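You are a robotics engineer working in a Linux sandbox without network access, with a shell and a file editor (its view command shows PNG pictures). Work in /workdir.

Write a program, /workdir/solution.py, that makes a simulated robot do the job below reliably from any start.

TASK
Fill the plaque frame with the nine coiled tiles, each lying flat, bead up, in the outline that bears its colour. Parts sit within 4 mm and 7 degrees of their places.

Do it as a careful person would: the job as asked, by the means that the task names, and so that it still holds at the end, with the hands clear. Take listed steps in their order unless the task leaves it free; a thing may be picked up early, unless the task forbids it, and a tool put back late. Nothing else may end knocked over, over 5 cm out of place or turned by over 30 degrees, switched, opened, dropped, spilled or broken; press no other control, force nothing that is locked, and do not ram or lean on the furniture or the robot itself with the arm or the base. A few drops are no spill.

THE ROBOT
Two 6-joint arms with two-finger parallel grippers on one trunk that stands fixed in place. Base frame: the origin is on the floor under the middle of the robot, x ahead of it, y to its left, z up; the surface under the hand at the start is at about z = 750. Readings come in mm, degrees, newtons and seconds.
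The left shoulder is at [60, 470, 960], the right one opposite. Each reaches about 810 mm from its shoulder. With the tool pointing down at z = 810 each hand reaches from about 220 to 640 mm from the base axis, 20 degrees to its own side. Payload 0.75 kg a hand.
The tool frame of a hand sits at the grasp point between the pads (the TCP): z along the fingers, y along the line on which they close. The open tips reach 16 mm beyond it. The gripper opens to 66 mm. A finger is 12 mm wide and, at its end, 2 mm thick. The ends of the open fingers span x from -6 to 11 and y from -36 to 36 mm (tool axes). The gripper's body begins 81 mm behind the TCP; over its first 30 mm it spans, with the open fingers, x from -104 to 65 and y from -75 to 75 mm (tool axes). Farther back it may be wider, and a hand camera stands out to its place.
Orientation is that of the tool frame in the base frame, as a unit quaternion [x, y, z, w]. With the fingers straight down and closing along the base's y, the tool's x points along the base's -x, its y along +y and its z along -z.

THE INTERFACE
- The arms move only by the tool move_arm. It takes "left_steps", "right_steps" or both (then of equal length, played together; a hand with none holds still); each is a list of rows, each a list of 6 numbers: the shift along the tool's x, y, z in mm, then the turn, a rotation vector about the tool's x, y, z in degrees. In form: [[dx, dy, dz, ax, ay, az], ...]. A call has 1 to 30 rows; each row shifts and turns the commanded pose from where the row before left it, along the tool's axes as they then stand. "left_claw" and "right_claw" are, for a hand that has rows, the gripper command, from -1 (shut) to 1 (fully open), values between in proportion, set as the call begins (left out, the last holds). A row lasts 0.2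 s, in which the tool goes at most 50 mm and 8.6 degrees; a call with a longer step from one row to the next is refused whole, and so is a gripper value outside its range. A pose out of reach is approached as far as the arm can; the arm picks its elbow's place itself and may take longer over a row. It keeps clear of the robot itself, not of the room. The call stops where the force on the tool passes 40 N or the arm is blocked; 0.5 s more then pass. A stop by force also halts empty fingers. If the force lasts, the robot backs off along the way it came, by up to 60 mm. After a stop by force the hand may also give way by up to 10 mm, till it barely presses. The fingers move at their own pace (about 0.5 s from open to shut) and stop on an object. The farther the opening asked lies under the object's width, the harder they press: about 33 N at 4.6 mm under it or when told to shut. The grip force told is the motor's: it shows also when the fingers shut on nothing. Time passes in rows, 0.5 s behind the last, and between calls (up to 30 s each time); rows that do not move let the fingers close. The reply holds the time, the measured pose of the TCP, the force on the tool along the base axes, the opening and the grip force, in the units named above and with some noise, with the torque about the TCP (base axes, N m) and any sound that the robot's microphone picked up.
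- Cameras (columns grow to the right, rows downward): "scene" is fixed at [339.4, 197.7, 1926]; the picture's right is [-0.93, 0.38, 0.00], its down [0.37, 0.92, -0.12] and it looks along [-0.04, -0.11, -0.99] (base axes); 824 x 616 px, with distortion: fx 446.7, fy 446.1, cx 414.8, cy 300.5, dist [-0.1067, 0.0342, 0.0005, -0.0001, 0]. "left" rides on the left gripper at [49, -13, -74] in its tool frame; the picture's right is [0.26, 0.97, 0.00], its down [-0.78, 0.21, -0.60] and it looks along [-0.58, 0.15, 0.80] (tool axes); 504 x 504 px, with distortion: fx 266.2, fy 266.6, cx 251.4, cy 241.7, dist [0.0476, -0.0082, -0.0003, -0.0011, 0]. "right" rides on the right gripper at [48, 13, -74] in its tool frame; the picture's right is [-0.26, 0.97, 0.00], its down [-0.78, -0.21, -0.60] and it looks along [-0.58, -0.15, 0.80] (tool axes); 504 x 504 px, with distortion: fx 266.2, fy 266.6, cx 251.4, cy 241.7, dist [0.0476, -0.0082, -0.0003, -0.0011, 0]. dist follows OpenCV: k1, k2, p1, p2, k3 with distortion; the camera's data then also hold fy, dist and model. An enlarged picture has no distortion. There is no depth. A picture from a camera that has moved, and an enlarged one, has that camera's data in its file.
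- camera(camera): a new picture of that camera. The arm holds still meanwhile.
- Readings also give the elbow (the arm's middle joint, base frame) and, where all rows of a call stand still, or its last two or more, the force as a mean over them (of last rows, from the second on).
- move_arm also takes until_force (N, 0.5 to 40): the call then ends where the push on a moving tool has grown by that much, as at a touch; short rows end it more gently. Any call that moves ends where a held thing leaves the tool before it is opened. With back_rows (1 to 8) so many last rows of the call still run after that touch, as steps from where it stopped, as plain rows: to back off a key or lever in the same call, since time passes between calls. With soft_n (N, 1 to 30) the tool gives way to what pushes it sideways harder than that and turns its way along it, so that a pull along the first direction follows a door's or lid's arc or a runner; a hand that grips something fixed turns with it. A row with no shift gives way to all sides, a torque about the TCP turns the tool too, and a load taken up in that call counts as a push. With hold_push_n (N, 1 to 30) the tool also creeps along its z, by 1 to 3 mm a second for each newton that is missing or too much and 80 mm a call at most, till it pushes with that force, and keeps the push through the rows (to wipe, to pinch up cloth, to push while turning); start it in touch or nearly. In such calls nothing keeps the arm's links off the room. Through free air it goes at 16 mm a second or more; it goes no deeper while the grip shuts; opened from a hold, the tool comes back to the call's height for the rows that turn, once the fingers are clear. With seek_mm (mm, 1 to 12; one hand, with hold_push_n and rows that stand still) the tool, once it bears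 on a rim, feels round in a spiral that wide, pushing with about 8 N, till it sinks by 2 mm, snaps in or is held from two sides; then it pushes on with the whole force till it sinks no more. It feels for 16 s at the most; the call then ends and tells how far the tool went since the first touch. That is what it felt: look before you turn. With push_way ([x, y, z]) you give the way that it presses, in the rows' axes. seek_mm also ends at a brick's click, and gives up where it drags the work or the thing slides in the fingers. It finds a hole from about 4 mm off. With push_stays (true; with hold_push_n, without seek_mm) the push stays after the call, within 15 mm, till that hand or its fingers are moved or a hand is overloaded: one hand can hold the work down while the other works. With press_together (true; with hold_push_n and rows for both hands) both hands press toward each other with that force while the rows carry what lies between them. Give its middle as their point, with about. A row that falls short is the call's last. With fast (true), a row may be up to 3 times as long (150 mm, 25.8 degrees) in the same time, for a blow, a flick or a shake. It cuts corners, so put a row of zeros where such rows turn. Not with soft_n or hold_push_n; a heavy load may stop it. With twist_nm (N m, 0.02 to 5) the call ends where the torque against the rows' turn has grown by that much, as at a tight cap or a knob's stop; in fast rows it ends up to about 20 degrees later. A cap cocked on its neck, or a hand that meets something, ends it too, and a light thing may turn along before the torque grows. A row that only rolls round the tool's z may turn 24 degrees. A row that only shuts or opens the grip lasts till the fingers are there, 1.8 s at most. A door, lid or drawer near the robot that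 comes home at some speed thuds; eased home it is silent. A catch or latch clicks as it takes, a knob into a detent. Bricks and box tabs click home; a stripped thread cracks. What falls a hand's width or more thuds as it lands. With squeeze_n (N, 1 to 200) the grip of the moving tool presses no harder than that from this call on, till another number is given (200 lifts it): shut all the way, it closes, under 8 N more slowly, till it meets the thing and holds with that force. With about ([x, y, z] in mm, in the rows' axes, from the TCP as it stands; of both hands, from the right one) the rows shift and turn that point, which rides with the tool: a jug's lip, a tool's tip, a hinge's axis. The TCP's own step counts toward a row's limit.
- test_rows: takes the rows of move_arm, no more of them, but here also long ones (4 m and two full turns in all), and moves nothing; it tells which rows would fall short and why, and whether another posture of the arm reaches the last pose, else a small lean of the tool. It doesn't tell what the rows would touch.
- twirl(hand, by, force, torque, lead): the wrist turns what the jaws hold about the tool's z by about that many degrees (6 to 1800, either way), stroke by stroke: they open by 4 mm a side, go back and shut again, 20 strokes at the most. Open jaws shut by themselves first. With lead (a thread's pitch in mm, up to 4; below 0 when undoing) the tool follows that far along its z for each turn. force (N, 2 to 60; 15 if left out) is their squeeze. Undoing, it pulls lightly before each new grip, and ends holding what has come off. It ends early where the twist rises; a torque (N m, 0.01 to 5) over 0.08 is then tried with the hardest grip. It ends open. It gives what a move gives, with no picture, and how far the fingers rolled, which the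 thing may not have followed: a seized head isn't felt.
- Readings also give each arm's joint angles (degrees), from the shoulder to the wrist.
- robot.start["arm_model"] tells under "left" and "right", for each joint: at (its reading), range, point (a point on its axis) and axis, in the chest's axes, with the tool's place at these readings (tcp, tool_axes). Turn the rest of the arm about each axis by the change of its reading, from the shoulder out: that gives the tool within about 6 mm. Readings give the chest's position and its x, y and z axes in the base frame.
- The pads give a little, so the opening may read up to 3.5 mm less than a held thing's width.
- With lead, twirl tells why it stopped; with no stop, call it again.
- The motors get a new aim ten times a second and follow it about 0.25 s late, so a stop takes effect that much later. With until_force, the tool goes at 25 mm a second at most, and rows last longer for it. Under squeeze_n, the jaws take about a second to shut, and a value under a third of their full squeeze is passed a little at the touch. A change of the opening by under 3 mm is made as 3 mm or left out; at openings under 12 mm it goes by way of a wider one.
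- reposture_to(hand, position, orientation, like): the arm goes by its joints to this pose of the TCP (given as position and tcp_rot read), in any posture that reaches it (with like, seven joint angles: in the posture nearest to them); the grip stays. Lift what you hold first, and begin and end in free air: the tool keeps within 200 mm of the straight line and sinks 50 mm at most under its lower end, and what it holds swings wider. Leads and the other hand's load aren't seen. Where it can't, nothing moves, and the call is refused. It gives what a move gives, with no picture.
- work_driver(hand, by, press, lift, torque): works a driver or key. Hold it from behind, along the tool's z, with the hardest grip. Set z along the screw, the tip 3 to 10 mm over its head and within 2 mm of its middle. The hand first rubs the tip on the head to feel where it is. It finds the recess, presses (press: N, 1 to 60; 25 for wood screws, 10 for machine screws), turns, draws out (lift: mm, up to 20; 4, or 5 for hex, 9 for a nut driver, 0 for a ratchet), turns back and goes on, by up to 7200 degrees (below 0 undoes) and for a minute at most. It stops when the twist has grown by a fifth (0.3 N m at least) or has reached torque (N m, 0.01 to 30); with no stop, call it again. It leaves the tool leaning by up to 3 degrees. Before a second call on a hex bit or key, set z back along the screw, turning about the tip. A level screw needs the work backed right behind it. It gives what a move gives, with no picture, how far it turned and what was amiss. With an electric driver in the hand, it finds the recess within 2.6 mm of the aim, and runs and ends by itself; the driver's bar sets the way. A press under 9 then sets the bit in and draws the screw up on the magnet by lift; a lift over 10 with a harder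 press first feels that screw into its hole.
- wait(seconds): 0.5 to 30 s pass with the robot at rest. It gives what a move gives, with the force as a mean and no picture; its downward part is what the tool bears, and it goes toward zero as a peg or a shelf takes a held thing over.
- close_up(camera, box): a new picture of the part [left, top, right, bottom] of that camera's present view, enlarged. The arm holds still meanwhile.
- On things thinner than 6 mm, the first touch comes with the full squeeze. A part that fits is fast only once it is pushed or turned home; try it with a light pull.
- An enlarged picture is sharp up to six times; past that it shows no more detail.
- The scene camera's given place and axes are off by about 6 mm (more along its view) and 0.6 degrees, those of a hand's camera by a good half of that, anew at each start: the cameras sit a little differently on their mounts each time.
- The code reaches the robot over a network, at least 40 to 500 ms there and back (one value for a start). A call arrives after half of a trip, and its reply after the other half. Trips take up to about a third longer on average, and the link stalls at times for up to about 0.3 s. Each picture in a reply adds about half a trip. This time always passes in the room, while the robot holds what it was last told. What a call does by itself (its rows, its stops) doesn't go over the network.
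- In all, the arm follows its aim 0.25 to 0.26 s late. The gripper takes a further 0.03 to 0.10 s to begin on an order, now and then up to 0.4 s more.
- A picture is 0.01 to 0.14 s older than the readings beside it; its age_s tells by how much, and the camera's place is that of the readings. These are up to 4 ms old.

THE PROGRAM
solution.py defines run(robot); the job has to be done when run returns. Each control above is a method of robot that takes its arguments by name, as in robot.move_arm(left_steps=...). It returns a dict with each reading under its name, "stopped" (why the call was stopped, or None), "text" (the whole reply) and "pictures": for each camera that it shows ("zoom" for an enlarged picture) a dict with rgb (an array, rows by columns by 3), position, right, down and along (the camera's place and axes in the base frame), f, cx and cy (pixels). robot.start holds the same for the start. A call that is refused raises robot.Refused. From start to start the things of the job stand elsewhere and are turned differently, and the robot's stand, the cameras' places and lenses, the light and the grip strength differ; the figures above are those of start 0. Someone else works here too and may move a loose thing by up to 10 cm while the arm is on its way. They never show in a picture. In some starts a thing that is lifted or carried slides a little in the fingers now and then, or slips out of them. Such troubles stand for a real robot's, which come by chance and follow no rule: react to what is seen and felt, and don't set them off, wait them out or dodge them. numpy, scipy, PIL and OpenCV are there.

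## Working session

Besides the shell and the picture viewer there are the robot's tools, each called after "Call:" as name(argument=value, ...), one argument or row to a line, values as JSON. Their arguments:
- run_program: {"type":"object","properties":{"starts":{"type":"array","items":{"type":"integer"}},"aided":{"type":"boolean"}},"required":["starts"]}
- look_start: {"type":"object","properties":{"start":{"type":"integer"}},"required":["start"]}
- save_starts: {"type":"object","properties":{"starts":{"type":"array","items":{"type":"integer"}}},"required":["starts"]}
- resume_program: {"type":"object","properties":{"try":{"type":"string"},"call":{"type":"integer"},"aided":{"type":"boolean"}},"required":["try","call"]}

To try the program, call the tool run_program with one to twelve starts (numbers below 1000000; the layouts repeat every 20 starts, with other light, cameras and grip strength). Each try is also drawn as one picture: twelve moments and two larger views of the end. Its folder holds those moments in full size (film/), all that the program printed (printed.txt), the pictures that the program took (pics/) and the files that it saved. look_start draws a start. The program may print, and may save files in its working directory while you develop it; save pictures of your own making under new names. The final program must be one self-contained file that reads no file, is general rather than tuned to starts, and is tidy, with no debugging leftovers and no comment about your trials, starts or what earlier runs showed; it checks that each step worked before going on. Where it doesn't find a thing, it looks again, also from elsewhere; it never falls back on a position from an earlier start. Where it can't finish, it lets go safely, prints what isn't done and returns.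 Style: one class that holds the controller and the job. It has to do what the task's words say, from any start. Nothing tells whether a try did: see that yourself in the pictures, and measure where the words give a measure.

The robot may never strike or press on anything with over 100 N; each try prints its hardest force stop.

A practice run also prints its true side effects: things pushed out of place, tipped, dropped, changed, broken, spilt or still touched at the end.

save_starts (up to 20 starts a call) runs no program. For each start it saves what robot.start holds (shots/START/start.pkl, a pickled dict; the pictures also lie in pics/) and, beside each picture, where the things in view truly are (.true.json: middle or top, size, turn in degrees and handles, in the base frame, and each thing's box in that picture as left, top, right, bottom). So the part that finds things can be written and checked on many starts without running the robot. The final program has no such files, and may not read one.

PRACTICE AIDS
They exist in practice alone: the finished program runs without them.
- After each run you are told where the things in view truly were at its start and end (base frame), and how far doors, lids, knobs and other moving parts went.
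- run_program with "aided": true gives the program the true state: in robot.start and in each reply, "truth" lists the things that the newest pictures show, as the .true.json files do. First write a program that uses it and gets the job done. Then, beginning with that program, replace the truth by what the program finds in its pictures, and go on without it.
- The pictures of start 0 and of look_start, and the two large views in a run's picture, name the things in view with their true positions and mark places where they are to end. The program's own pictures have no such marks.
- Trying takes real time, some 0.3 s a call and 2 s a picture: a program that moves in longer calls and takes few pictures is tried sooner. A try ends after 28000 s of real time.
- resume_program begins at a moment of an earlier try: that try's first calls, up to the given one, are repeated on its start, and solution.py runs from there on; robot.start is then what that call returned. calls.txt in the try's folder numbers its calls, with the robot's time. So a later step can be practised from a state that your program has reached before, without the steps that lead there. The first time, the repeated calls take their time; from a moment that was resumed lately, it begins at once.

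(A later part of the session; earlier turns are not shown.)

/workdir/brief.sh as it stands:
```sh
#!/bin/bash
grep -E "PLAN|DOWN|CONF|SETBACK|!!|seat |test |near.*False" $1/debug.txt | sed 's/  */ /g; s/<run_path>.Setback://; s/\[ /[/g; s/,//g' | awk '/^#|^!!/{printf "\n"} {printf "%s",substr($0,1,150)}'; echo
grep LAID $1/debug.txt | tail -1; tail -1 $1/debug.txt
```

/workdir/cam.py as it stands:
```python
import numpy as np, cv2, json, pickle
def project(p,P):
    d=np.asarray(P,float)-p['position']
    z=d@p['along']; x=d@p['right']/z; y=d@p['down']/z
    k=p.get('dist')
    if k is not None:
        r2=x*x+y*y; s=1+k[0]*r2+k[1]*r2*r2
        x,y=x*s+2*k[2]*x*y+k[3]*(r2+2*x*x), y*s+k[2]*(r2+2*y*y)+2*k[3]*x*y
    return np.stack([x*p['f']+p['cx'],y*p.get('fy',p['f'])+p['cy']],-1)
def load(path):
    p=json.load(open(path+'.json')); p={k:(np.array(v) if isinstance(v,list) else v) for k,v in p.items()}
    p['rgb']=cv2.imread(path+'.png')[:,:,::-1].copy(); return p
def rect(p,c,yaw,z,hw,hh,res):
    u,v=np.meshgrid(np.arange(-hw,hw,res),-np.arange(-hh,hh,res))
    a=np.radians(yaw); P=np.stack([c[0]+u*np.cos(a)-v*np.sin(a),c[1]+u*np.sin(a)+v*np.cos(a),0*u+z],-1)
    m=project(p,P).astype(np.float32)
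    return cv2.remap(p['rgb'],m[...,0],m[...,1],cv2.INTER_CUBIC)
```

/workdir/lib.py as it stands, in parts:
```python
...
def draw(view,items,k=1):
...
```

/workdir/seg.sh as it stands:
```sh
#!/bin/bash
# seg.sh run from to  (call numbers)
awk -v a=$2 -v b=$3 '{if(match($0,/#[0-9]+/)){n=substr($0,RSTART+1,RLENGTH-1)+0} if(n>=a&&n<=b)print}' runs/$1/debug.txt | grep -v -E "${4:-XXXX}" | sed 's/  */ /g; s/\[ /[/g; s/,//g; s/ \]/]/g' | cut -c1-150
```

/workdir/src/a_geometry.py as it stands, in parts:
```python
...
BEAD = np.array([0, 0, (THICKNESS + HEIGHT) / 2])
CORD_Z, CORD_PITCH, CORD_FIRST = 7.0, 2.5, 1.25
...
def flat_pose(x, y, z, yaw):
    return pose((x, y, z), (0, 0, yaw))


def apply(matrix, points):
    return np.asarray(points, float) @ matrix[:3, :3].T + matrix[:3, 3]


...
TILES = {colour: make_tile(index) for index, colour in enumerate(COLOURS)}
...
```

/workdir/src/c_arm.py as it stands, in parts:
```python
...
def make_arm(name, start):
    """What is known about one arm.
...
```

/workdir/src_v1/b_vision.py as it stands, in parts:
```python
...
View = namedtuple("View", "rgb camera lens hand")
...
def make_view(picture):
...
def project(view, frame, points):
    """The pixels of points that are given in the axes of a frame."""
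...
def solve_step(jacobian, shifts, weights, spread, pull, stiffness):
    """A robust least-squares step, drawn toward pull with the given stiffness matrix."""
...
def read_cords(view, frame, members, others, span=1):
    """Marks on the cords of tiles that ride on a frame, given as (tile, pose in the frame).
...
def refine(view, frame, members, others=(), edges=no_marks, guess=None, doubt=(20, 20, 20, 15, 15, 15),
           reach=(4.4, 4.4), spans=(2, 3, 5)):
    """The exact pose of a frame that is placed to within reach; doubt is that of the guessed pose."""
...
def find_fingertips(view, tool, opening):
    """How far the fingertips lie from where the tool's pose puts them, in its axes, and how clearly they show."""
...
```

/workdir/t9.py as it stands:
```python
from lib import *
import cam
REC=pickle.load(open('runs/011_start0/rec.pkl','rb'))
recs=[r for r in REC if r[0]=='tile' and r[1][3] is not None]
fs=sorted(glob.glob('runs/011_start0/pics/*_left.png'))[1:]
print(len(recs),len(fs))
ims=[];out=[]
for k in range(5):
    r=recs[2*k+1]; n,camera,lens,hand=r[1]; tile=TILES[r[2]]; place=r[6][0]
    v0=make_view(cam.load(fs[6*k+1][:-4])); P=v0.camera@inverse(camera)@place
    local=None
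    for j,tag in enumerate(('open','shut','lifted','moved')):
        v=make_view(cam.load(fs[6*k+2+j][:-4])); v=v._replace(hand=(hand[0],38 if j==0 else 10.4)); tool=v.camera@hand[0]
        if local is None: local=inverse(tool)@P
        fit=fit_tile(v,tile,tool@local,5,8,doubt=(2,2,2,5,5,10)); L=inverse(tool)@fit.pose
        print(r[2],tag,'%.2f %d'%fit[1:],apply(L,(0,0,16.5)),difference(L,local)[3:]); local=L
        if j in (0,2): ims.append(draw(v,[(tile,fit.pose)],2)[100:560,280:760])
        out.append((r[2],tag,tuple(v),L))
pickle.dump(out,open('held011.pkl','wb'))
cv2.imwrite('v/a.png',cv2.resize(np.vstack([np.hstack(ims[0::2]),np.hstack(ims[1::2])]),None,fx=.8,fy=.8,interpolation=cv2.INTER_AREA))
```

View /workdir/v/h1.png

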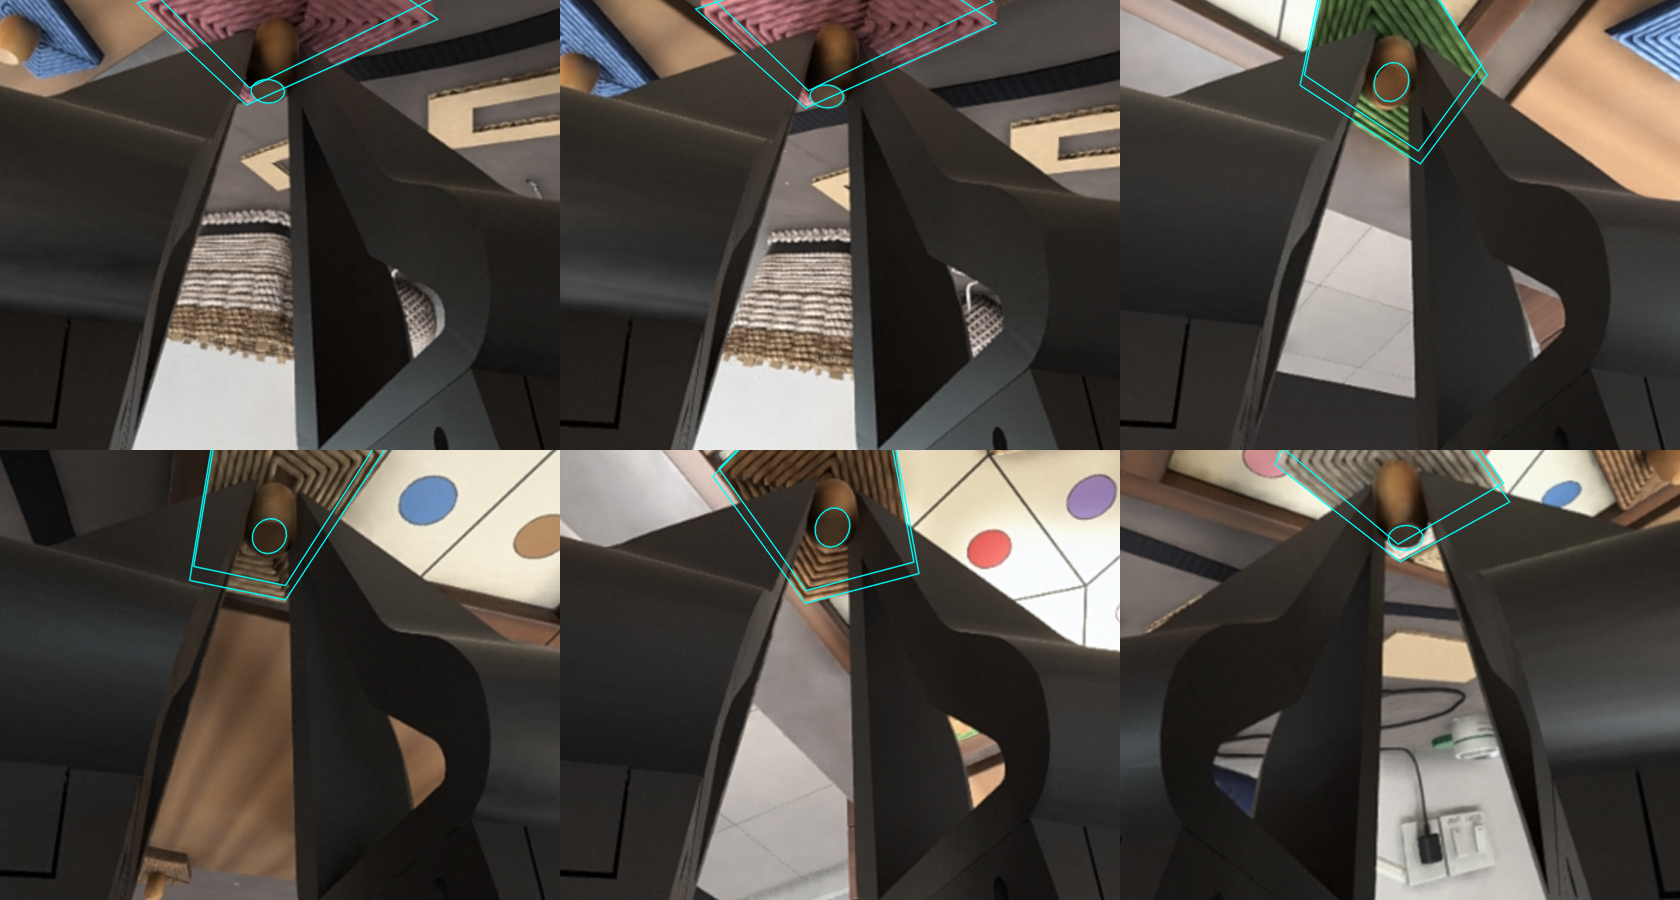

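```bash
cd /workdir && cat > t21.py <<'E'
from lib import *
D=pickle.load(open('held018.pkl','rb'))
def run(d):
    tile=TILES[d['colour']]; sq=np.diag([1,.8,1,1.]); cam=inverse(d['hand'][0])
    v=View(d['rgb'].astype(np.float32),inverse(sq)@cam,d['lens'],d['hand'])
    pr=d['prior']; across=pr[:3,:3].T@np.array([0,1.,0]); local=inverse(flat_pose(0,0,CORD_Z,np.degrees(np.arctan2(-across[0],across[1]))))
    f0=pr@inverse(local); 
    fit=refine(v,f0,[(tile,local)],doubt=(3,1,.02,.02,.02,15),reach=(2,1.2),spans=(2,3,5)); A=np.eye(4); fr=fit.pose
    for it in range(6):
        v2=v._replace(camera=fr@inverse(A)@inverse(fr)@v.camera)
        c,_,ag=read_cords(v2,fr,[(tile,local)],[]); n,p=c.normals,c.points
        J=np.c_[n,np.radians(p[:,0]*n[:,1]-p[:,1]*n[:,0]),p[:,0]*n[:,0],p[:,1]*n[:,1],p[:,0]*n[:,1]+p[:,1]*n[:,0]]
        st=solve_step(J,c.shifts,c.weights,.2,np.zeros(6),np.diag([.01,.01,.01,5,5,5]))
        B=flat_pose(st[0],st[1],0,st[2]); B[:2,:2]=B[:2,:2]@np.array([[1+st[3],st[5]],[st[5],1+st[4]]]); A=A@B
    T=inverse(f0)@fr@A; M=T[:2,:2]
    return fit.score,ag.mean(),T[:2,3],np.array([M[0,0],M[1,1]*.8,M[0,1],M[1,0]]),np.degrees(np.arcsin(pr[0,2]))
np.set_printoptions(precision=3)
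for d in D:
    if d['k']==1 and d['run']!='018_start3':
        r=run(d); print(d['run'][-1],d['colour'][:3],d['hand'][1],'%.2f %.2f'%r[:2],r[2].round(1),r[3],'lean %.0f'%r[4])
E
python3 t21.py | sed 's/  */ /g' | head -34
```

```text
0 pin 10.4 0.81 0.89 [1.5 0.2] [1.007 0.804 0.005 0.012] lean -8
0 gre 10.4 0.77 0.86 [ 1.5 -0.2] [ 1.012 0.808 -0.022 -0.014] lean -0
0 bei 10.4 0.77 0.94 [1.1 0.6] [ 1.018 0.812 -0. 0.034] lean 22
0 bro 10.4 0.77 0.84 [ 1.9 -0.2] [ 1.013 0.801 -0.007 -0.004] lean -0
0 whi 10.3 0.81 0.90 [-0.9 -0.3] [ 1.017 0.807 -0.022 -0.005] lean 8
0 pur 10.3 0.77 0.84 [0.1 0.5] [ 0.994 0.79 0.006 -0.014] lean -22
0 pur 10.4 0.72 0.81 [-1.4 0.6] [0.991 0.784 0.008 0.008] lean -21
0 pur 10.3 0.83 0.91 [1.5 0.4] [ 1.001 0.795 -0.048 0.039] lean 8
0 yel 10.3 0.85 0.95 [-0.1 -0.4] [0.998 0.795 0.002 0.035] lean 16
0 blu 10.3 0.80 0.90 [2.5 0.7] [ 1.027 0.805 -0.002 0. ] lean -15
0 red 10.3 0.76 0.89 [0.4 0.6] [ 1.001 0.784 -0.003 0.004] lean 8
0 red 10.3 0.68 0.83 [0.2 0.2] [ 0.984 0.783 0.054 -0.047] lean 0
1 pin 10.6 0.60 0.67 [0.4 0.4] [1.009 0.808 0.026 0.009] lean -22
1 pin 10.2 0.53 0.65 [0.2 0.8] [1.018 0.814 0.009 0.026] lean -22
1 gre 10.6 0.63 0.76 [-2. 1.] [ 0.966 0.823 0.017 -0.041] lean 8
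1 bei 10.6 0.66 0.90 [1.1 0.7] [ 1.02 0.82 -0.006 -0.009] lean -1
1 bro 10.6 0.72 0.82 [0.6 0.5] [ 0.994 0.814 0.049 -0.044] lean 8
1 whi 10.2 0.67 0.90 [-0.5 0. ] [ 1.016 0.813 -0.019 -0.025] lean -22
1 whi 10.2 0.80 0.91 [1.4 0.8] [ 0.999 0.795 -0. -0.022] lean 15
1 red 10.2 0.72 0.81 [-0.3 0.2] [ 0.991 0.796 -0.001 -0.024] lean -0
1 whi 10.2 0.81 0.92 [1.6 0.9] [ 1.009 0.802 -0.009 -0.028] lean 15
1 red 10.2 0.73 0.80 [0.7 0.5] [1.003 0.79 0.001 0.002] lean 0
2 pin 10.6 0.77 0.92 [1.5 0.3] [1.017 0.816 0. 0.014] lean 0
2 gre 10.6 0.73 0.84 [ 1.3 -0.1] [1.002 0.814 0.005 0. ] lean -0
2 bei 10.8 0.63 0.72 [-1.1 0.4] [ 1.041 0.808 -0.002 0.006] lean 1
2 bro 10.6 0.75 0.84 [1.4 0.3] [ 0.995 0.822 -0.03 -0.008] lean 1
2 whi 10.3 0.80 0.88 [ 1.2 -0.1] [0.997 0.798 0.01 0.02 ] lean 8
2 whi 10.3 0.74 0.87 [1.2 0.4] [ 1.011 0.81 -0.003 -0.037] lean 0
2 pur 10.3 0.82 0.93 [ 0.5 -0. ] [ 1.016 0.807 0.062 -0.059] lean 8
2 bei 10.8 0.65 0.88 [0.5 0.3] [ 1.005 0.822 -0.003 -0.005] lean 0
2 bei 10.8 0.69 0.89 [0.2 0.2] [ 1.007 0.819 0.001 -0.01 ] lean 0
2 bei 10.8 0.66 0.88 [0.6 0.3] [ 1.008 0.821 0.001 -0.009] lean 0
2 bei 10.8 0.67 0.77 [3. 0.1] [ 1.014 0.81 -0.01 -0.003] lean 0
2 bei 10.8 0.65 0.88 [1. 0.3] [ 1.009 0.822 0.002 -0.011] lean 0
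```

```bash
cd /workdir && cat exp4.py; grep -l squeeze runs/*/solution.py; ./brief.sh runs/018_start3 | sed 's/seat [a-z]* \[[^]]*\] room/R/g; s/near [0-9]* False \[[^]]*\]/N/g' | cut -c1-420 | head -48
```

```text
def tr(job,near):
    t=[t for t in job.robot.last.get('truth',[]) if t['name']=='coiled tile']
    if not t: return None
    t=min(t,key=lambda t:np.hypot(*(np.array(t['centre'][:2])-near[:2,3]))); return t['centre'],t['yaw'],t['tilt'],t['foot_top_z']
def MAIN(job):
    for arm in job.arms:
        job.find_fingers(arm, job.robot.start["pictures"][arm.name]); job.synchronize(arm)
    job.survey(); log=[]
    arm=job.arms[0]; job.go(arm, flat_pose(360, 470 * arm.side, 1000, 0) @ DOWN)
    for colour,off,sq in (('pink',(0,0,0),200),('green',(0,0,-2),200),('beige',(0,0,0),8),('red',(-3,0,-2),200),('brown',(3,0,-2),200)):
        place=job.places[colour]
        grasp=GRASPS[:36][strain(arm,place@GRASPS[:36]).argmin()]@pose(-np.array(off,float))
        for _ in range(2):
            job.travel(arm, place @ grasp, 45, WIDE); place = job.see_tile(arm, colour)
        for height in (22, 9, 0): job.steer(arm, place @ grasp, height, turn=height > 10)
        def shot(tag):
            v=job.look(arm); log.append((colour,tag,v._replace(rgb=v.rgb.astype(np.uint8)),place,tr(job,place),arm.tool)); print(colour,tag,arm.opening,tr(job,place))
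        shot('open')
        job.note(job.robot.move_arm(left_steps=[[0]*6]*6,left_claw=-1,squeeze_n=sq)); shot('shut')
        job.lift(arm,25); shot('lifted')
        job.shift(arm,np.array([0,0,30.,0,0,20])); job.shift(arm,np.array([0,0,0,0,0,-20.]));shot('moved')
        for height in (22, 9, 0): job.steer(arm, place @ grasp, height, turn=height > 10)
        job.note(job.robot.move_arm(left_steps=[[0]*6]*4,left_claw=0.15,squeeze_n=200)); job.lift(arm,80)
    pickle.dump(log,open('log.pkl','wb'))
runs/011_start0/solution.py
runs/016_start0/solution.py
runs/017_start0/solution.py
runs/017_start10/solution.py
runs/018_start0/solution.py
runs/018_start1/solution.py
runs/018_start2/solution.py
runs/018_start3/solution.py
 R 0.72
#11 PLAN pink left take [367 492 783 2 -3 90] put [404 120 785 0 0 -45] tilt 4 N R 0.72 N N DOWN pink [-0. -0.9 1. ] z [1.1 2.1 2.4 1. ] room 0.72 CONF [-0.7 -3.4 -1.9 0. -0.2 1.2] R 0.72
#43 PLAN pink left take [398 120 784 6 -5 -84] put [401 120 784 6 -5 -85] tilt 0 R 0.72 N N DOWN pink [-5.4 1.9 3. ] z [3.3 0.7 0.9 4.3] room -2.12 CONF [-1.9 -0.6 -1.4 0.6 0. 2.3] R 0.81
#87 PLAN green left take [368 384 786 1 1 -124] put [310 125 785 0 0 -77] tilt 2 R 0.81 N DOWN green [0.4 -1.5 1.2] z [3.9 8.3 9.4 4.2] room -0.70 DOWN green [0. -1.2 0.6] z [6.7 6.7 5.7 5.2] room -0.19 DOWN green [0.5 0.1 0.4] z [6.3 6.4 5.8 5.3] room 0.59 N DOWN green [0. -0. 0.6] z [4.1 8.5 9. 3.7] room 0.99
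#143 SETBACK  the green tile does not go in R 0.81
#159 PLAN green left take [369 386 787 2 1 -124] put [310 125 785 0 0 -77] tilt 2 R 0.81 N DOWN green [-1. -0.5 1.4] z [3.7 8.1 9.5 4.5] room 0.26 DOWN green [0.1 -1.4 0.8] z [6.8 6.2 5.6 6.2] room -0.44 N DOWN green [4.2 -1.6 0.5] z [5.6 8.2 7.5 3.7] room -3.12 DOWN green [-1.2 0.5 0.9] z [5.3 6.7 6.9 5.3] room 1.49
#215 SETBACK  the green tile does not go in R 0.81
#231 PLAN green left take [369 391 789 3 0 -124] put [310 125 785 0 0 -77] tilt 3 R 0.81 N
!! 243 move_arm stopped in row 4 (left hand): the held thing left the tool; the commanded pose is now the measured one ['clock: 324.3' "left joints al
#243 SETBACK  the green tile slipped out of the fingers R 0.81
#251 PLAN green left take [317 127 786 1 0 -125] put [309 127 785 0 0 -127] tilt 1 R 0.81
#263 SETBACK  the green tile does not sit in the fingers as it should R 0.81
#281 PLAN green left take [330 13 786 0 0 -122] put [309 126 785 0 0 -117] tilt 0 R 0.81 N DOWN green [-5.5 0.8 -1.6] z [3.5 -1. -1.1 4.7] room 1.17 CONF [-1.9 0.8 1. -1.3 0.1 -1.9] R 0.74
#324 PLAN beige left take [239 505 782 -1 7 -10] put [405 247 784 -8 -1 131] tilt 1 R 0.74 N DOWN beige [-2. 1.6 -0.6] z [4.3 2.9 1. 3.4] room -0.91 CONF [-2.5 1.2 3.4 2.3 8.5 -0.4]
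#356 SETBACK  the beige tile does not lie flat R 0.74
#360 PLAN beige left take [405 245 788 8 -3 121] put [405 246 785 0 0 121] tilt 9 R 0.74 DOWN beige [0.4 3.4 0.8] z [3.6 2.9 -0.2 1.6] room -2.73 CONF [0.1 1. -0.9 0.2 -0. -0. ] R 0.69
#384 PLAN brown left take [377 643 784 -2 -6 143] put [312 252 784 0 -8 -141] tilt 2 R 0.69 N N DOWN brown [-5.3 1. -1. ] z [4.7 0.1 -1.3 4.9] room -4.43 CONF [-1.1 0.4 -0.2 -0.6 1.2 0.1] R -0.62
#421 PLAN pink left take [399 121 784 6 -5 -83] put [399 118 784 6 -5 -86] tilt 0 R 0.72 N N DOWN pink [-1. 0. 1.1] z [4.3 1.5 2.8 5.9] room 0.70 DOWN pink [1.1 -0.5 0.9] z [4.7 2.8 2.7 5.3] room -0.38 DOWN pink [1.6 0.3 0.3] z [9.2 6.5 0.8 6.6] room -0.49 DOWN pink [1.8 0.9 0.8] z [2.7 4.5 7.6 4. ] room -0.97
#485 SETBACK  the pink tile does not go in R 0.72
#501 PLAN pink left take [339 16 781 -7 1 129] put [400 117 784 7 -4 -76] tilt 1 R 0.72 N DOWN pink [2.1 2. 0.2] z [6.1 4.4 6.1 7.6] room -0.92 DOWN pink [-0.5 -1.5 1.2] z [1.5 0.8 1.7 2.3] room 1.05 CONF [-0.4 -2.9 -1.6 0.2 0.2 0.9] R -1.32
#539 PLAN white right take [354 -231 784 0 0 138] put [330 0 785 0 0 120] relay tilt 0 N R -1.32
#563 PLAN white left take [334 2 783 -3 -8 -140] put [350 124 784 1 -8 -122] tilt 0 R -1.32 N DOWN white [-0.7 -0.6 0.8] z [-1.4 6.9 8.8 2.5] room -1.86 DOWN white [-2.4 -1.6 -0.6] z [2.8 4.4 5. 3.8] room -2.41 CONF [-2.4 -1.6 4. 0.7 -1.5 -0.6]
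#607 SETBACK  the plaque is not where it was R 0.77
#613 PLAN white left take [349 127 789 -2 -1 -133] put [351 124 785 0 0 -132] tilt 2 R 0.77 N DOWN white [-0.6 -1.9 0.7] z [0.3 0.1 -0.7 -0.5] room -0.23 CONF [1. -2. -0.1 1.2 1.1 -0. ] R -0.07
#640 PLAN green left take [306 130 785 0 0 -128] put [307 127 785 0 0 -128] tilt 0 R -0.07 N N
#656 SETBACK  the green tile does not sit in the fingers as it should R -0.09
#675 PLAN green left take [328 8 785 -1 -7 -126] put [305 128 784 -2 -8 -138] tilt 1 R -0.09 N DOWN green [-2. -0.4 0.5] z [4.3 1.2 1.8 6.2] room -0.10 DOWN green [2.3 -3.1 2.2] z [4. 6.9 4.8 -0.2] room -2.58 DOWN green [-0.4 -1. 0.4] z [3.9 4.7 3.7 2.2] room 0.08 CONF [-1.4 -0.6 0.1 -0.3 -1.2 -1.3] R 0.94
#726 PLAN purple left take [237 -17 784 1 8 70] put [399 188 784 -8 -2 148] tilt 1 R 0.94 DOWN purple [-0.3 0.1 0.9] z [-0.5 1. 2.2 1.7] room 0.20 CONF [0.7 -2.3 0.1 0.2 0.5 0.5] R 0.38
#767 PLAN yellow right take [236 -249 785 0 8 -52] put [274 9 784 7 4 -126] relay tilt 1 R 0.39
#787 PLAN yellow left take [278 15 787 0 0 18] put [307 186 785 0 0 -133] tilt 0 R 0.39 N DOWN yellow [-1. 2.2 1.6] z [-4.2 3. 3.2 -1.5] room -1.04 CONF [-1.7 1.6 0.1 0. -0.1 -0.3] R 0.23
#814 PLAN blue right take [419 -80 783 0 0 132] put [271 3 784 -8 -3 44] relay tilt 8 R 0.23
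#835 PLAN blue left take [268 -7 780 0 1 -32] put [357 247 785 0 0 -135] tilt 1 R 0.23 N N DOWN blue [-4.2 4.6 0.3] z [2.5 5. 6.2 4.1] room -3.16 DOWN blue [-2. 0.8 0.9] z [-0. 1.8 1.3 -0.2] room -1.22 CONF [-0.5 -0.3 0.9 0.5 1.4 0.3] R -0.83
#898 PLAN purple left take [396 182 785 0 0 -91] put [399 183 785 0 0 -92] tilt 0 R 0.71 DOWN purple [0.1 -0.4 0.8] z [2.1 0.5 1. 1.8] room 0.24 CONF [1. 0.9 -0.4 1.3 -0.3 0.3] R 0.68
#922 PLAN red left take [286 613 787 0 1 20] put [357 184 785 0 0 -88] tilt 1 R 0.68 DOWN red [-0.8 0.1 1.2] z [-0.9 -0.1 1.4 0.3] room -0.40 CONF [0.8 -0.2 0.2 -0.4 0.2 0.4]
#946 LAID {'beige': [1.2, 1.0, -0.0], 'brown': [-1.0, -1.5, 0.0], 'pink': [0.6, -0.9, -0.0], 'white': [1.0, -1.7, -0.6], 'green': [-1.1, -0.8, -1.2], 'yellow': [-0.8, -0.2, -0.5], 'blue': [0.3, -0.2, 0.2], 'purple': [0.8, 0.9, 0.2], 'red': [0.9, -0.2, 0.6]} known 9
time 1758.5344865322113
```

```bash
cd /workdir && head -3 runs/018_start3/debug.txt; ./seg.sh 018_start3 12 108 "LAID|search|steer (30|17|22|8) |seat" | sed 's/score //; s/moved \[[^]]*\]//' | cut -c1-110
```

```text
  tips (array([-7.39, -1.59, 10.88]), np.float64(0.5350290377698634))
  tips (array([10.75,  1.93, -5.93]), np.float64(0.7323443756699095))
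  search_plaque 0.89 [ -1.2  -2.4   0.    0.    0.  178. ]
 #14 fit_tile pink 0.90 sup 136 [365.8 480.27 765.85 4.04 -2.11 88.46] 
 learn left miss [3.28 10.63 -9.94 -2.37 -1.26 5.27] -> [0.16 0.63 -2.49 -1.64 -1.21 0.98] E [-0.9 0.9 0.2 0.9
 near 45 False [1.8 13.27 -11.74 -2.17 -0.97 5.45]
 true [375.0 473.0 770.0] 94.0 0 [758.0 783.0]
 #16 fit_tile pink 0.89 sup 136 [370.78 491.18 758.98 3.88 -1.4 92.66] 
 learn left miss [-1.7 -0.28 -3.06 -2.01 -1.75 1.07] -> [-0.8 -0.03 -1.7 -1.6 -1.66 0.54] E [-0.9 1. 0.3 1.3 -
 near 45 True [-3.46 -1.17 1.03 -0.59 -0.51 0.34]
 true [375.0 473.0 770.0] 94.0 0 [758.0 783.0]
 #19 fit_tile pink 0.88 sup 124 [368.65 488.47 757.55 3.12 -1.22 93.] 
 steer 0 [0.14 0.56 -0.63 0.62 -0.11 0.2]
 grip 0 10.3 [-0.18 -0.27 -0.38 -0.23 -0.09 0.]
 true [404.0 117.0 818.0] -86.0 3 [804.0 831.0]
 #26 held pink 0.84 sup 65 bead [3.6 1.02 9.01] turned [-7.6 -0.12 -6.71]
 #26 plaque 0.80 sup 119 [367.84 189.51 751.51 1.13 -3.55 -90.48] 
 learn left miss [-9.29 -2.86 6.49 -1.12 3.56 -0.46] -> [0.08 -1.24 0.12 0.05 0.31 -0.04] E [-0.9 0.8 -0.6 3.2
 near 35 False [-1.05 -4.27 1.59 -0.77 -3.92 5.9]
 true [409.0 121.0 815.0] -89.0 6 [799.0 831.0]
 #28 held pink 0.82 sup 63 bead [3.49 0.72 8.47] turned [-1.73 -0.71 -2.79]
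 #28 plaque 0.80 sup 120 [359.17 188.39 757.8 0.36 0.06 -90.86] 
 near 35 False [-0.75 0.68 -0.02 -1.06 -1.99 2.74]
 true [410.0 120.0 817.0] -90.0 8 [799.0 834.0]
 #30 held pink 0.80 sup 63 bead [3.6 0.61 7.88] turned [-0.1 0.03 -0.22]
 #30 plaque 0.79 sup 122 [359.63 188. 758.26 0.48 0.04 -90.82] 
 near 35 True [-0.37 0.12 1.09 -0.07 -0.21 0.59]
 steer 11 [-0.61 -0.7 0.97 -0.02 -0.08 0.05]
 true [402.0 118.0 793.0] -91.0 8 [775.0 810.0]
 #33 held pink 0.78 sup 63 bead [3.71 0.58 7.52] turned [-0.04 -0.45 -0.03]
 #33 plaque 0.80 sup 88 [359.6 188.17 757.76 0.52 0.09 -90.85] 
 steer 6 [0.04 0.43 -0.71 -0.48 -0.11 0.24]
 steer 1.5 [0.17 0.31 0.19 -0.46 -0.12 0.26]
 touch [-0.91 -0.13 3.17 -0.27 -0.14 0.38] [-2.4 0.7 8.4]
 true [399.0 117.0 774.0] -90.0 8 [757.0 790.0]
 #37 held pink 0.81 sup 62 bead [3.66 0.58 7.39] turned [-0.4 -0.95 -0.58]
 DOWN pink [-0. -0.9 1.] z [1.1 2.1 2.4 1.] room 0.72
 grip 38.0 38.5 [-0.28 -0.38 -4.58 -0.14 0.17 0.04]
 true [397.0 117.0 771.0] -90.0 0 [758.0 783.0]
 #40 fit_tile pink 0.86 sup 136 [401.3 124.55 755.83 0.4 -0.1 -89.69] 
 #40 plaque 0.65 sup 130 [359.21 188.11 758.34 0.56 -0.05 -90.88] 
 CONF [-0.7 -3.4 -1.9 0. -0.2 1.2]
 #42 plaque 0.72 sup 416 [358.48 186.67 758.18 -0.2 -0.03 -90.95] 
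 #42 fit_tile pink 0.85 sup 139 [400.52 123.31 757.99 0.01 -0. -89.7] 
#43 PLAN pink left take [398 120 784 6 -5 -84] put [401 120 784 6 -5 -85] tilt 0
 true [397.0 117.0 771.0] -90.0 0 [758.0 783.0]
 #45 fit_tile pink 0.65 sup 130 [404.39 123.47 759.05 -2.85 -3.71 -89.06] 
 learn left miss [-3.87 -0.16 -1.06 2.88 3.69 -0.64] -> [-2.39 -0.1 -0.82 2.88 3.55 -0.47] E [-0.8 0.9 -0.7 3.
 near 45 True [0.34 -3.89 -1.74 2.75 3.79 -0.78]
 true [397.0 117.0 771.0] -90.0 0 [758.0 783.0]
 #48 fit_tile pink 0.84 sup 120 [399.56 122.34 757.65 1.22 -0.12 -90.15] 
 steer 0 [4.07 1.02 3.67 -3.75 -3.44 1.51]
 true [397.0 117.0 771.0] -90.0 0 [758.0 783.0]
 #53 fit_tile pink 0.85 sup 129 [399.75 122.48 757.17 1.49 0.25 -90.01] 
 learn left miss [0.76 0.83 0.82 -1.49 -0.26 0.31] -> [0.49 0.6 0.71 -1.47 -0.26 0.26] E [-0.8 0.9 -0.6 3.3 0.
 near 45 True [-1.1 -2.07 1.07 -0.26 -0.38 -0.18]
 true [397.0 117.0 771.0] -90.0 0 [758.0 783.0]
 #56 fit_tile pink 0.85 sup 120 [400.42 122.34 757.52 1.2 -0.1 -89.97] 
 steer 0 [0.03 -0.39 0.8 0.47 0.35 0.18]
 grip 0 10.3 [-0.43 0.55 -2.11 0.26 -0.01 0.02]
 true [409.0 120.0 815.0] -91.0 1 [802.0 829.0]
 #62 held pink 0.61 sup 63 bead [3.47 0.24 10.94] turned [-2.8 2.92 -0.23]
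 #62 fit_tile pink 0.76 sup 58 [413.61 124.56 801.82 4.39 -1.06 -91.29] 
 #62 held pink 0.66 sup 52 bead [-0.97 0.56 9.25] turned [-4.3 -0.1 -0.35]
 #62 plaque 0.85 sup 90 [357.84 186.48 760.01 1.73 1.02 -91.11] 
 learn left miss [0.64 0.2 -2.01 -1.73 -1.02 0.16] -> [0.19 0.53 -0.67 -0.65 -0.36 0.15] E [-1. 0.5 -0.4 4.2 0
 near 35 False [-0.78 -1.89 2.09 -0.34 -5.4 -0.19]
 true [414.0 122.0 815.0] -91.0 6 [799.0 831.0]
 #64 held pink 0.62 sup 63 bead [3.1 0.05 9.56] turned [-0.37 3.93 -0.59]
 #64 plaque 0.94 sup 75 [359.47 186. 758.4 0.57 0.26 -91.06] 
 near 35 False [-0.54 6.83 1.36 2.8 -2.9 -0.17]
 true [410.0 117.0 813.0] -90.0 9 [794.0 831.0]
 #66 held pink 0.65 sup 52 bead [-1.16 0.3 8.96] turned [-1.6 -1.58 -0.02]
 #66 plaque 0.94 sup 80 [359.98 186.62 758.06 0.6 0.29 -91.03] 
 near 35 True [1.18 -5.13 -0.42 -2.25 -0.51 0.44]
 steer 11 [-1.54 -0.27 0.22 0.4 0.94 -0.07]
 true [405.0 120.0 790.0] -90.0 10 [772.0 808.0]
 #69 held pink 0.66 sup 52 bead [-1.26 0.21 8.91] turned [-0.45 1. -0.06]
 #69 plaque 0.91 sup 53 [360.17 186.18 758.18 0.6 0.37 -91.03] 
 steer 6 [0.22 0.84 -0.31 0.87 -0.13 -0.11]
 steer 1.5 [3.98 -0.67 3.8 0.21 -0.56 -0.08]
 true [413.0 119.0 814.0] -90.0 10 [796.0 832.0]
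 #74 held pink 0.62 sup 63 bead [2.93 -0.11 9.24] turned [1.47 2.78 -0.19]
 #74 plaque 0.94 sup 79 [360.16 186.32 758.13 0.58 0.28 -91.02] 
 near 35 True [0.34 4.13 -0.01 2.96 -0.76 -0.1]
 steer 11 [1.09 1.65 3.72 0.29 0.16 0.28]
 true [405.0 115.0 794.0] -90.0 12 [773.0 814.0]
 #77 held pink 0.66 sup 52 bead [-1.31 0.24 8.87] turned [-0.94 -1.76 0.07]
 #77 plaque 0.93 sup 66 [360.31 186.75 758.03 0.57 0.31 -91.] 
 steer 6 [-0.33 -0.77 1.09 -1.71 0.49 0.5]
 steer 1.5 [-0.31 -1.06 0.91 -1.9 0.38 0.41]
 touch [0.16 -1.12 4.12 -2.02 0.41 0.63] [-2.2 0.2 10.5]
 true [402.0 118.0 773.0] -88.0 7 [757.0 789.0]
 #81 held pink 0.65 sup 66 bead [4.02 -0.51 8.95] turned [2.54 3.78 -2.82]
 DOWN pink [-5.4 1.9 3.] z [3.3 0.7 0.9 4.3] room -2.12
 grip 38.0 38.4 [1.34 1.85 -4.41 0.01 -0.02 0.14]
 true [400.0 118.0 771.0] -88.0 0 [758.0 783.0]
 #84 fit_tile pink 0.87 sup 135 [405.16 124.32 757.19 0.38 -0.95 -88.59] 
 #84 plaque 0.81 sup 120 [360.3 186.73 758.77 0.35 -0.33 -90.92] 
 CONF [-1.9 -0.6 -1.4 0.6 0. 2.3]
 #86 plaque 0.75 sup 397 [358.55 186.75 758.25 -0.25 -0. -90.94] 
 #86 fit_tile pink 0.84 sup 138 [403.75 124.47 757.99 0.01 -0. -88.49] 
#87 PLAN green left take [368 384 786 1 1 -124] put [310 125 785 0 0 -77] tilt 2
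 true [373.0 376.0 770.0] -100.0 0 [758.0 783.0]
 #89 fit_tile green 0.86 sup 120 [372.87 387.23 761.74 0.97 -0.38 -99.9] 
 learn left miss [-3.91 -1.32 -2.16 0.28 1.49 -0.08] -> [-2.32 -1.01 -1.68 0.23 1.26 -0.05] E [-1. 0.4 -0.2 4.
 near 45 True [-1.85 -1.06 -0.84 0.17 1.61 -0.08]
 true [373.0 376.0 770.0] -100.0 0 [758.0 783.0]
 #92 fit_tile green 0.86 sup 108 [371.02 387.04 761.55 1.01 -0.37 -100.01] 
 steer 0 [0.53 0.97 0.02 0.54 0.02 0.72]
 grip 0 10.3 [-0.52 -0.21 -0.6 0.07 0.15 0.]
 true [324.0 118.0 812.0] -91.0 1 [799.0 825.0]
 #98 held green 0.70 sup 59 bead [3.9 0.47 9.64] turned [-4.71 2.41 0.05]
 #98 plaque 0.72 sup 209 [358.54 187.34 757.24 0.03 -0.73 -90.85] 
 learn left miss [0.01 -0.58 0.76 -0.03 0.73 -0.09] -> [0.08 -0.29 0.61 -0.03 0.48 -0.07] E [-1. 0.5 -0.3 4.1 
 near 35 False [-0.95 2.2 0.62 -1.05 -4.42 -0.07]
 true [323.0 115.0 812.0] -91.0 4 [798.0 827.0]
 #100 held green 0.70 sup 59 bead [3.93 0.17 9.22] turned [-1.38 0.61 -0.04]
 #100 plaque 0.71 sup 205 [358.95 186.35 757.27 -0.04 -0.28 -90.82] 
 near 35 True [-0.65 0.12 1.23 -0.19 -1.95 -0.25]
 steer 11 [0.27 2.15 -0.38 -0.02 0.41 0.23]
 true [318.0 115.0 787.0] -91.0 7 [771.0 803.0]
 #103 held green 0.77 sup 53 bead [1.37 0.59 8.97] turned [-5.07 -1.2 0.38]
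 #103 plaque 0.71 sup 156 [359.69 186.99 757.05 0.23 -0.4 -90.86] 
 steer 6 [1.51 0.19 0.49 -4.51 -2.77 0.43]
 steer 1.5 [0.2 0.97 1.42 -4.76 -2.79 0.35]
 touch [1.3 0.36 7.99 -5. -3.06 0.3] [1.1 -1.5 11.3]
 true [314.0 117.0 774.0] -90.0 10 [757.0 791.0]
 #108 held green 0.81 sup 52 bead [0.85 -0.07 8.98] turned [0.98 -0.95 -0.78]
 DOWN green [0.4 -1.5 1.2] z [3.9 8.3 9.4 4.2] room -0.70
 true [324.0 118.0 810.0] -91.0 13 [789.0 830.0]
```

```bash
cd /workdir && grep -E "beige|pink" runs/011_start0/printed.txt | head -10; grep -A14 "beige" runs/011_start0/debug.txt | tail -5 | cut -c1-150; for r in runs/018_start*; do head -2 $r/debug.txt | sed 's/np.float64//; s/array//' | cut -c1-50 | tr '\n' ' '; echo; done; cat > t22.py <<'E'
from lib import *
log=pickle.load(open('runs/011_start0/log.pkl','rb')) if False else pickle.load(open('held011.pkl','rb'))
print(type(log),len(log)); print([ (type(x)) for x in log[0]])
E
python3 t22.py; ls runs/011_start0; grep -n "held011" *.py | head
```

```text
pink open 38.0 ([377.0, 384.0, 770.0], 91.0, 0, [758.0, 783.0])
pink shut 10.3 ([376.0, 384.0, 771.0], 91.0, 0, [758.0, 783.0])
pink lifted 10.4 ([374.0, 384.0, 797.0], 89.0, 1, [784.0, 810.0])
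pink moved 10.4 ([376.0, 383.0, 828.0], 89.0, 1, [815.0, 841.0])
beige open 37.4 ([220.0, 258.0, 770.0], -153.0, 0, [758.0, 783.0])
beige shut 12.4 ([220.0, 256.0, 771.0], -153.0, 0, [758.0, 783.0])
beige lifted 12.2 ([219.0, 256.0, 794.0], -152.0, 0, [782.0, 807.0])
beige moved 12.2 ([221.0, 254.0, 826.0], -152.0, 0, [814.0, 839.0])
  #75 fit_tile red score 0.87 sup 126 [249.8  471.76 758.3   -0.63  -2.22 159.76] moved [ 2.7   0.4   1.37 -1.34 -1.07  0.26]
  learn left miss [-2.7  -0.4  -1.37  1.34  1.07 -0.26] -> [-1.29 -0.2  -1.11  0.97  0.73 -0.17] E [-0.3  0.8 -0.7  1.   0.1  1.  -6.7 -9.3 -2.3 -0.6 
   steer 22 [-2.37 -1.8   0.03  0.13  0.02  0.34]
   steer 9 [ 1.32  0.17 -1.36  0.31  0.03  0.26]
   steer 0 [ 0.66  0.32  0.12  0.35 -0.07  0.28]
  tips (([-1.24, -1.3 ,  2.32]), (0.61320546531238   tips (([-5.31,  0.94,  7.73]), (0.83759074085215 
  tips (([-1.71, -2.39, -1.24]), (0.80698368276986   tips (([ 1.32,  3.2 , -2.49]), (0.86212522517663 
  tips (([-3.12,  0.62, -0.34]), (0.60204330216544   tips (([ 3.  ,  2.43, -0.8 ]), (0.76029828414540 
  tips (([-7.39, -1.59, 10.88]), (0.53502903776986   tips (([10.75,  1.93, -5.93]), (0.73234437566990 
<class 'list'> 20
[<class 'str'>, <class 'str'>, <class 'tuple'>, <class 'numpy.ndarray'>]
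calls.txt
debug.txt
film
film.png
log.pkl
pics
printed.txt
rec.pkl
solution.py
t10.py:2:H=pickle.load(open('held011.pkl','rb'))
t22.py:2:log=pickle.load(open('runs/011_start0/log.pkl','rb')) if False else pickle.load(open('held011.pkl','rb'))
t9.py:19:pickle.dump(out,open('held011.pkl','wb'))
```

```bash
cd /workdir && sed -i "s/d\['run'\]!='018_start3'/d['run']=='018_start3'/" t21.py && python3 t21.py | sed 's/  */ /g' | head -14; cat t9.py | tail -12; cat > t20.py <<'E'
from lib import *
D=pickle.load(open('held018.pkl','rb')); ims=[]
for d in [d for d in D if d['k']==1 and d['run']=='018_start3'][:4]:
    sq=np.diag([1,.8,1,1]); v=View(d['rgb'].astype(np.float32),inverse(sq)@inverse(d['hand'][0]),d['lens'],d['hand'])
    v=v._replace(rgb=255*(v.rgb/255)**.7)
    im=draw(v,[(TILES[d['colour']],d['prior'])],2.5)[250:850,250:950]; ims.append(im)
cv2.imwrite('v/h1.png',np.vstack([np.hstack(ims[:2]),np.hstack(ims[2:4])]))
E
python3 t20.py
```

```text
3 pin 10.3 0.57 0.79 [ 1. -0.2] [ 1.003 0.825 -0.113 0.121] lean -1
3 pin 10.5 0.59 0.72 [-0.8 0.1] [ 1.02 0.817 -0.052 -0.031] lean 8
3 gre 10.3 0.65 0.77 [-2. 1.2] [ 1.025 0.835 -0.004 -0.011] lean 0
3 gre 10.7 0.67 0.77 [ 0.1 -0.6] [ 1.017 0.829 -0.031 0.002] lean 0
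3 gre 10.7 0.67 0.76 [ 0.1 -0.6] [ 1.017 0.829 -0.028 -0.002] lean 1
3 gre 10.5 0.64 0.80 [-0.1 2.4] [ 1.018 0.815 0.026 -0.029] lean 1
3 gre 10.7 0.71 0.80 [-0.9 2.3] [1.01 0.82 0.004 0.017] lean 0
3 bei 10.7 0.69 0.90 [0.3 2.1] [ 1.005 0.819 -0.001 0.02 ] lean 7
3 bei 10.7 0.59 0.71 [ 1.5 -0.3] [ 1.015 0.811 -0.007 0.001] lean -1
3 bro 10.5 0.70 0.82 [-0.7 2.3] [ 1.009 0.814 0.001 -0.011] lean 7
3 pin 10.5 0.67 0.80 [3.2 0.6] [ 1.013 0.82 -0.043 -0.014] lean 9
3 pin 10.3 0.64 0.71 [-0.3 -0.6] [1.005 0.802 0.009 0.015] lean 8
3 whi 10.3 0.74 0.84 [1.7 1.3] [1.003 0.798 0.007 0.032] lean 8
3 whi 10.3 0.73 0.80 [-1.4 -0.2] [ 1.002 0.794 0.006 -0.013] lean 0
    r=recs[2*k+1]; n,camera,lens,hand=r[1]; tile=TILES[r[2]]; place=r[6][0]
    v0=make_view(cam.load(fs[6*k+1][:-4])); P=v0.camera@inverse(camera)@place
    local=None
    for j,tag in enumerate(('open','shut','lifted','moved')):
        v=make_view(cam.load(fs[6*k+2+j][:-4])); v=v._replace(hand=(hand[0],38 if j==0 else 10.4)); tool=v.camera@hand[0]
        if local is None: local=inverse(tool)@P
        fit=fit_tile(v,tile,tool@local,5,8,doubt=(2,2,2,5,5,10)); L=inverse(tool)@fit.pose
        print(r[2],tag,'%.2f %d'%fit[1:],apply(L,(0,0,16.5)),difference(L,local)[3:]); local=L
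        if j in (0,2): ims.append(draw(v,[(tile,fit.pose)],2)[100:560,280:760])
        out.append((r[2],tag,tuple(v),L))
pickle.dump(out,open('held011.pkl','wb'))
cv2.imwrite('v/a.png',cv2.resize(np.vstack([np.hstack(ims[0::2]),np.hstack(ims[1::2])]),None,fx=.8,fy=.8,interpolation=cv2.INTER_AREA))
```

View /workdir/v/h1.png

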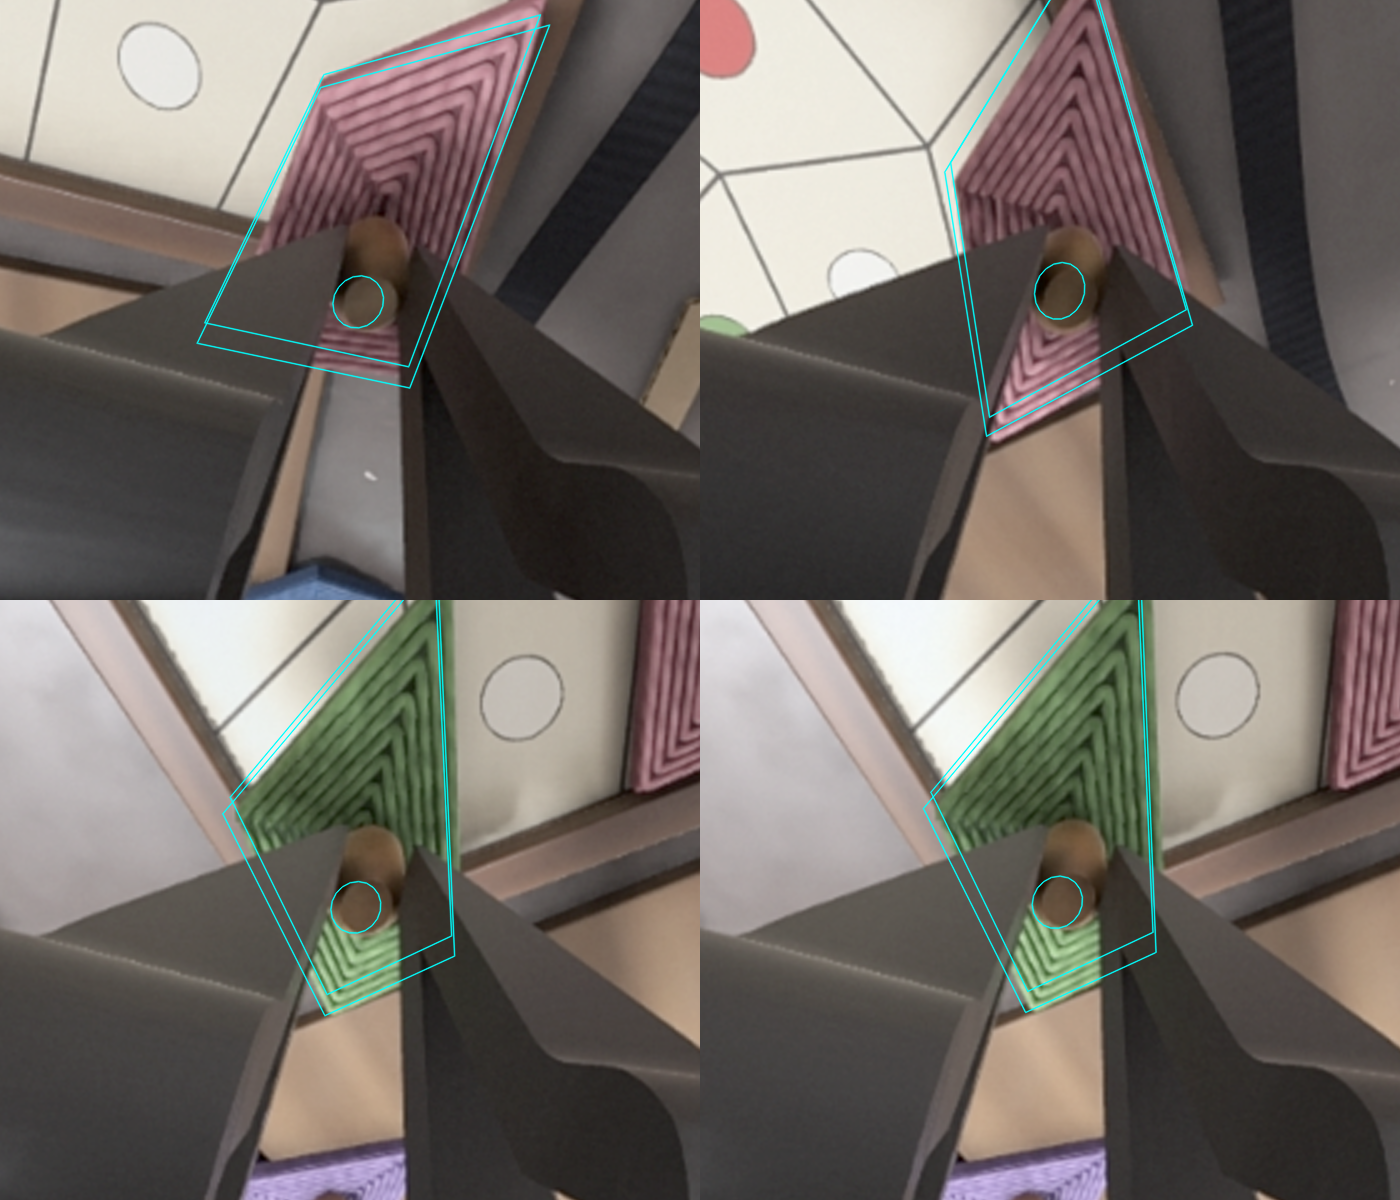

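```bash
cd /workdir && cat > t22.py <<'E'
exec(open('t21.py').read().split('np.set_printoptions')[0].replace("sq=np.diag([1,.8,1,1.])","S=d['s'];sq=np.diag([1,S,1,1.])").replace("M[1,1]*.8","M[1,1]*S").replace("D=pickle.load(open('held018.pkl','rb'))",""))
np.set_printoptions(precision=3)
H=pickle.load(open('held011.pkl','rb'))
for c,tag,v,L in H:
    if tag=='open': prior=L.copy(); p2=L.copy(); p2[1,3]-=apply(L,BEAD)[1]
    if c not in('beige','pink'): continue
    s=1 if tag=='open' else .93 if c=='beige' else .8
    r=run(dict(colour=c,rgb=v[0],lens=v[2],hand=(v[3][0],38 if tag=='open' else 12),prior=prior if tag=='open' else p2,s=s)); print(c,tag,'%.2f %.2f'%r[:2],r[2].round(1),r[3])
E
python3 t22.py; cat > t23.py <<'E'
from lib import *
ims=[]
for s in (3,0,2,10):
    st=pickle.load(open(f'shots/{s}/start.pkl','rb')); arm=make_arm('left',st); v=make_view(st['pictures']['left']); tool=v.camera@inverse(arm.mount)
    sh,sc=find_fingertips(v,tool,66.1); im=cv2.resize((255*(v.rgb/255)**.6).astype(np.uint8)[:,:,::-1],None,fx=3,fy=3,interpolation=cv2.INTER_CUBIC).copy()
    for side in (1,-1):
        y=side*33.4; P=np.array([(10.4,y+side*8.7,1),(7.5,y+side*1.7,16),(7.5,y,16),(-2.5,y,16),(-5.4,y,1)])+sh
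        for u in (project(v,tool,P)+.5)*3-.5: cv2.circle(im,tuple(np.rint(u).astype(int)),2,(255,255,0),-1)
    ims.append(im[620:1020,350:1150])
cv2.imwrite('v/h1.png',np.vstack([np.hstack(ims[:2]),np.hstack(ims[2:4])]))
E
python3 t23.py
```

```text
pink open 0.86 0.89 [0. 0.] [1.001 1.    0.    0.   ]
pink shut 0.82 0.91 [0.1 0.3] [ 1.     0.811 -0.012  0.032]
pink lifted 0.80 0.89 [-0.1  0.4] [ 0.998  0.813  0.023 -0.   ]
pink moved 0.79 0.88 [-0.1  0.4] [ 0.997  0.813  0.023 -0.001]
beige open 0.87 0.90 [0. 0.] [ 1.001  0.999 -0.002 -0.   ]
beige shut 0.59 0.78 [-0.4 -0.7] [ 1.019  0.908  0.004 -0.003]
beige lifted 0.55 0.80 [-0.1 -0.6] [1.035 0.905 0.005 0.001]
beige moved 0.56 0.77 [1.4 1.5] [ 1.014  0.947 -0.01  -0.022]
```

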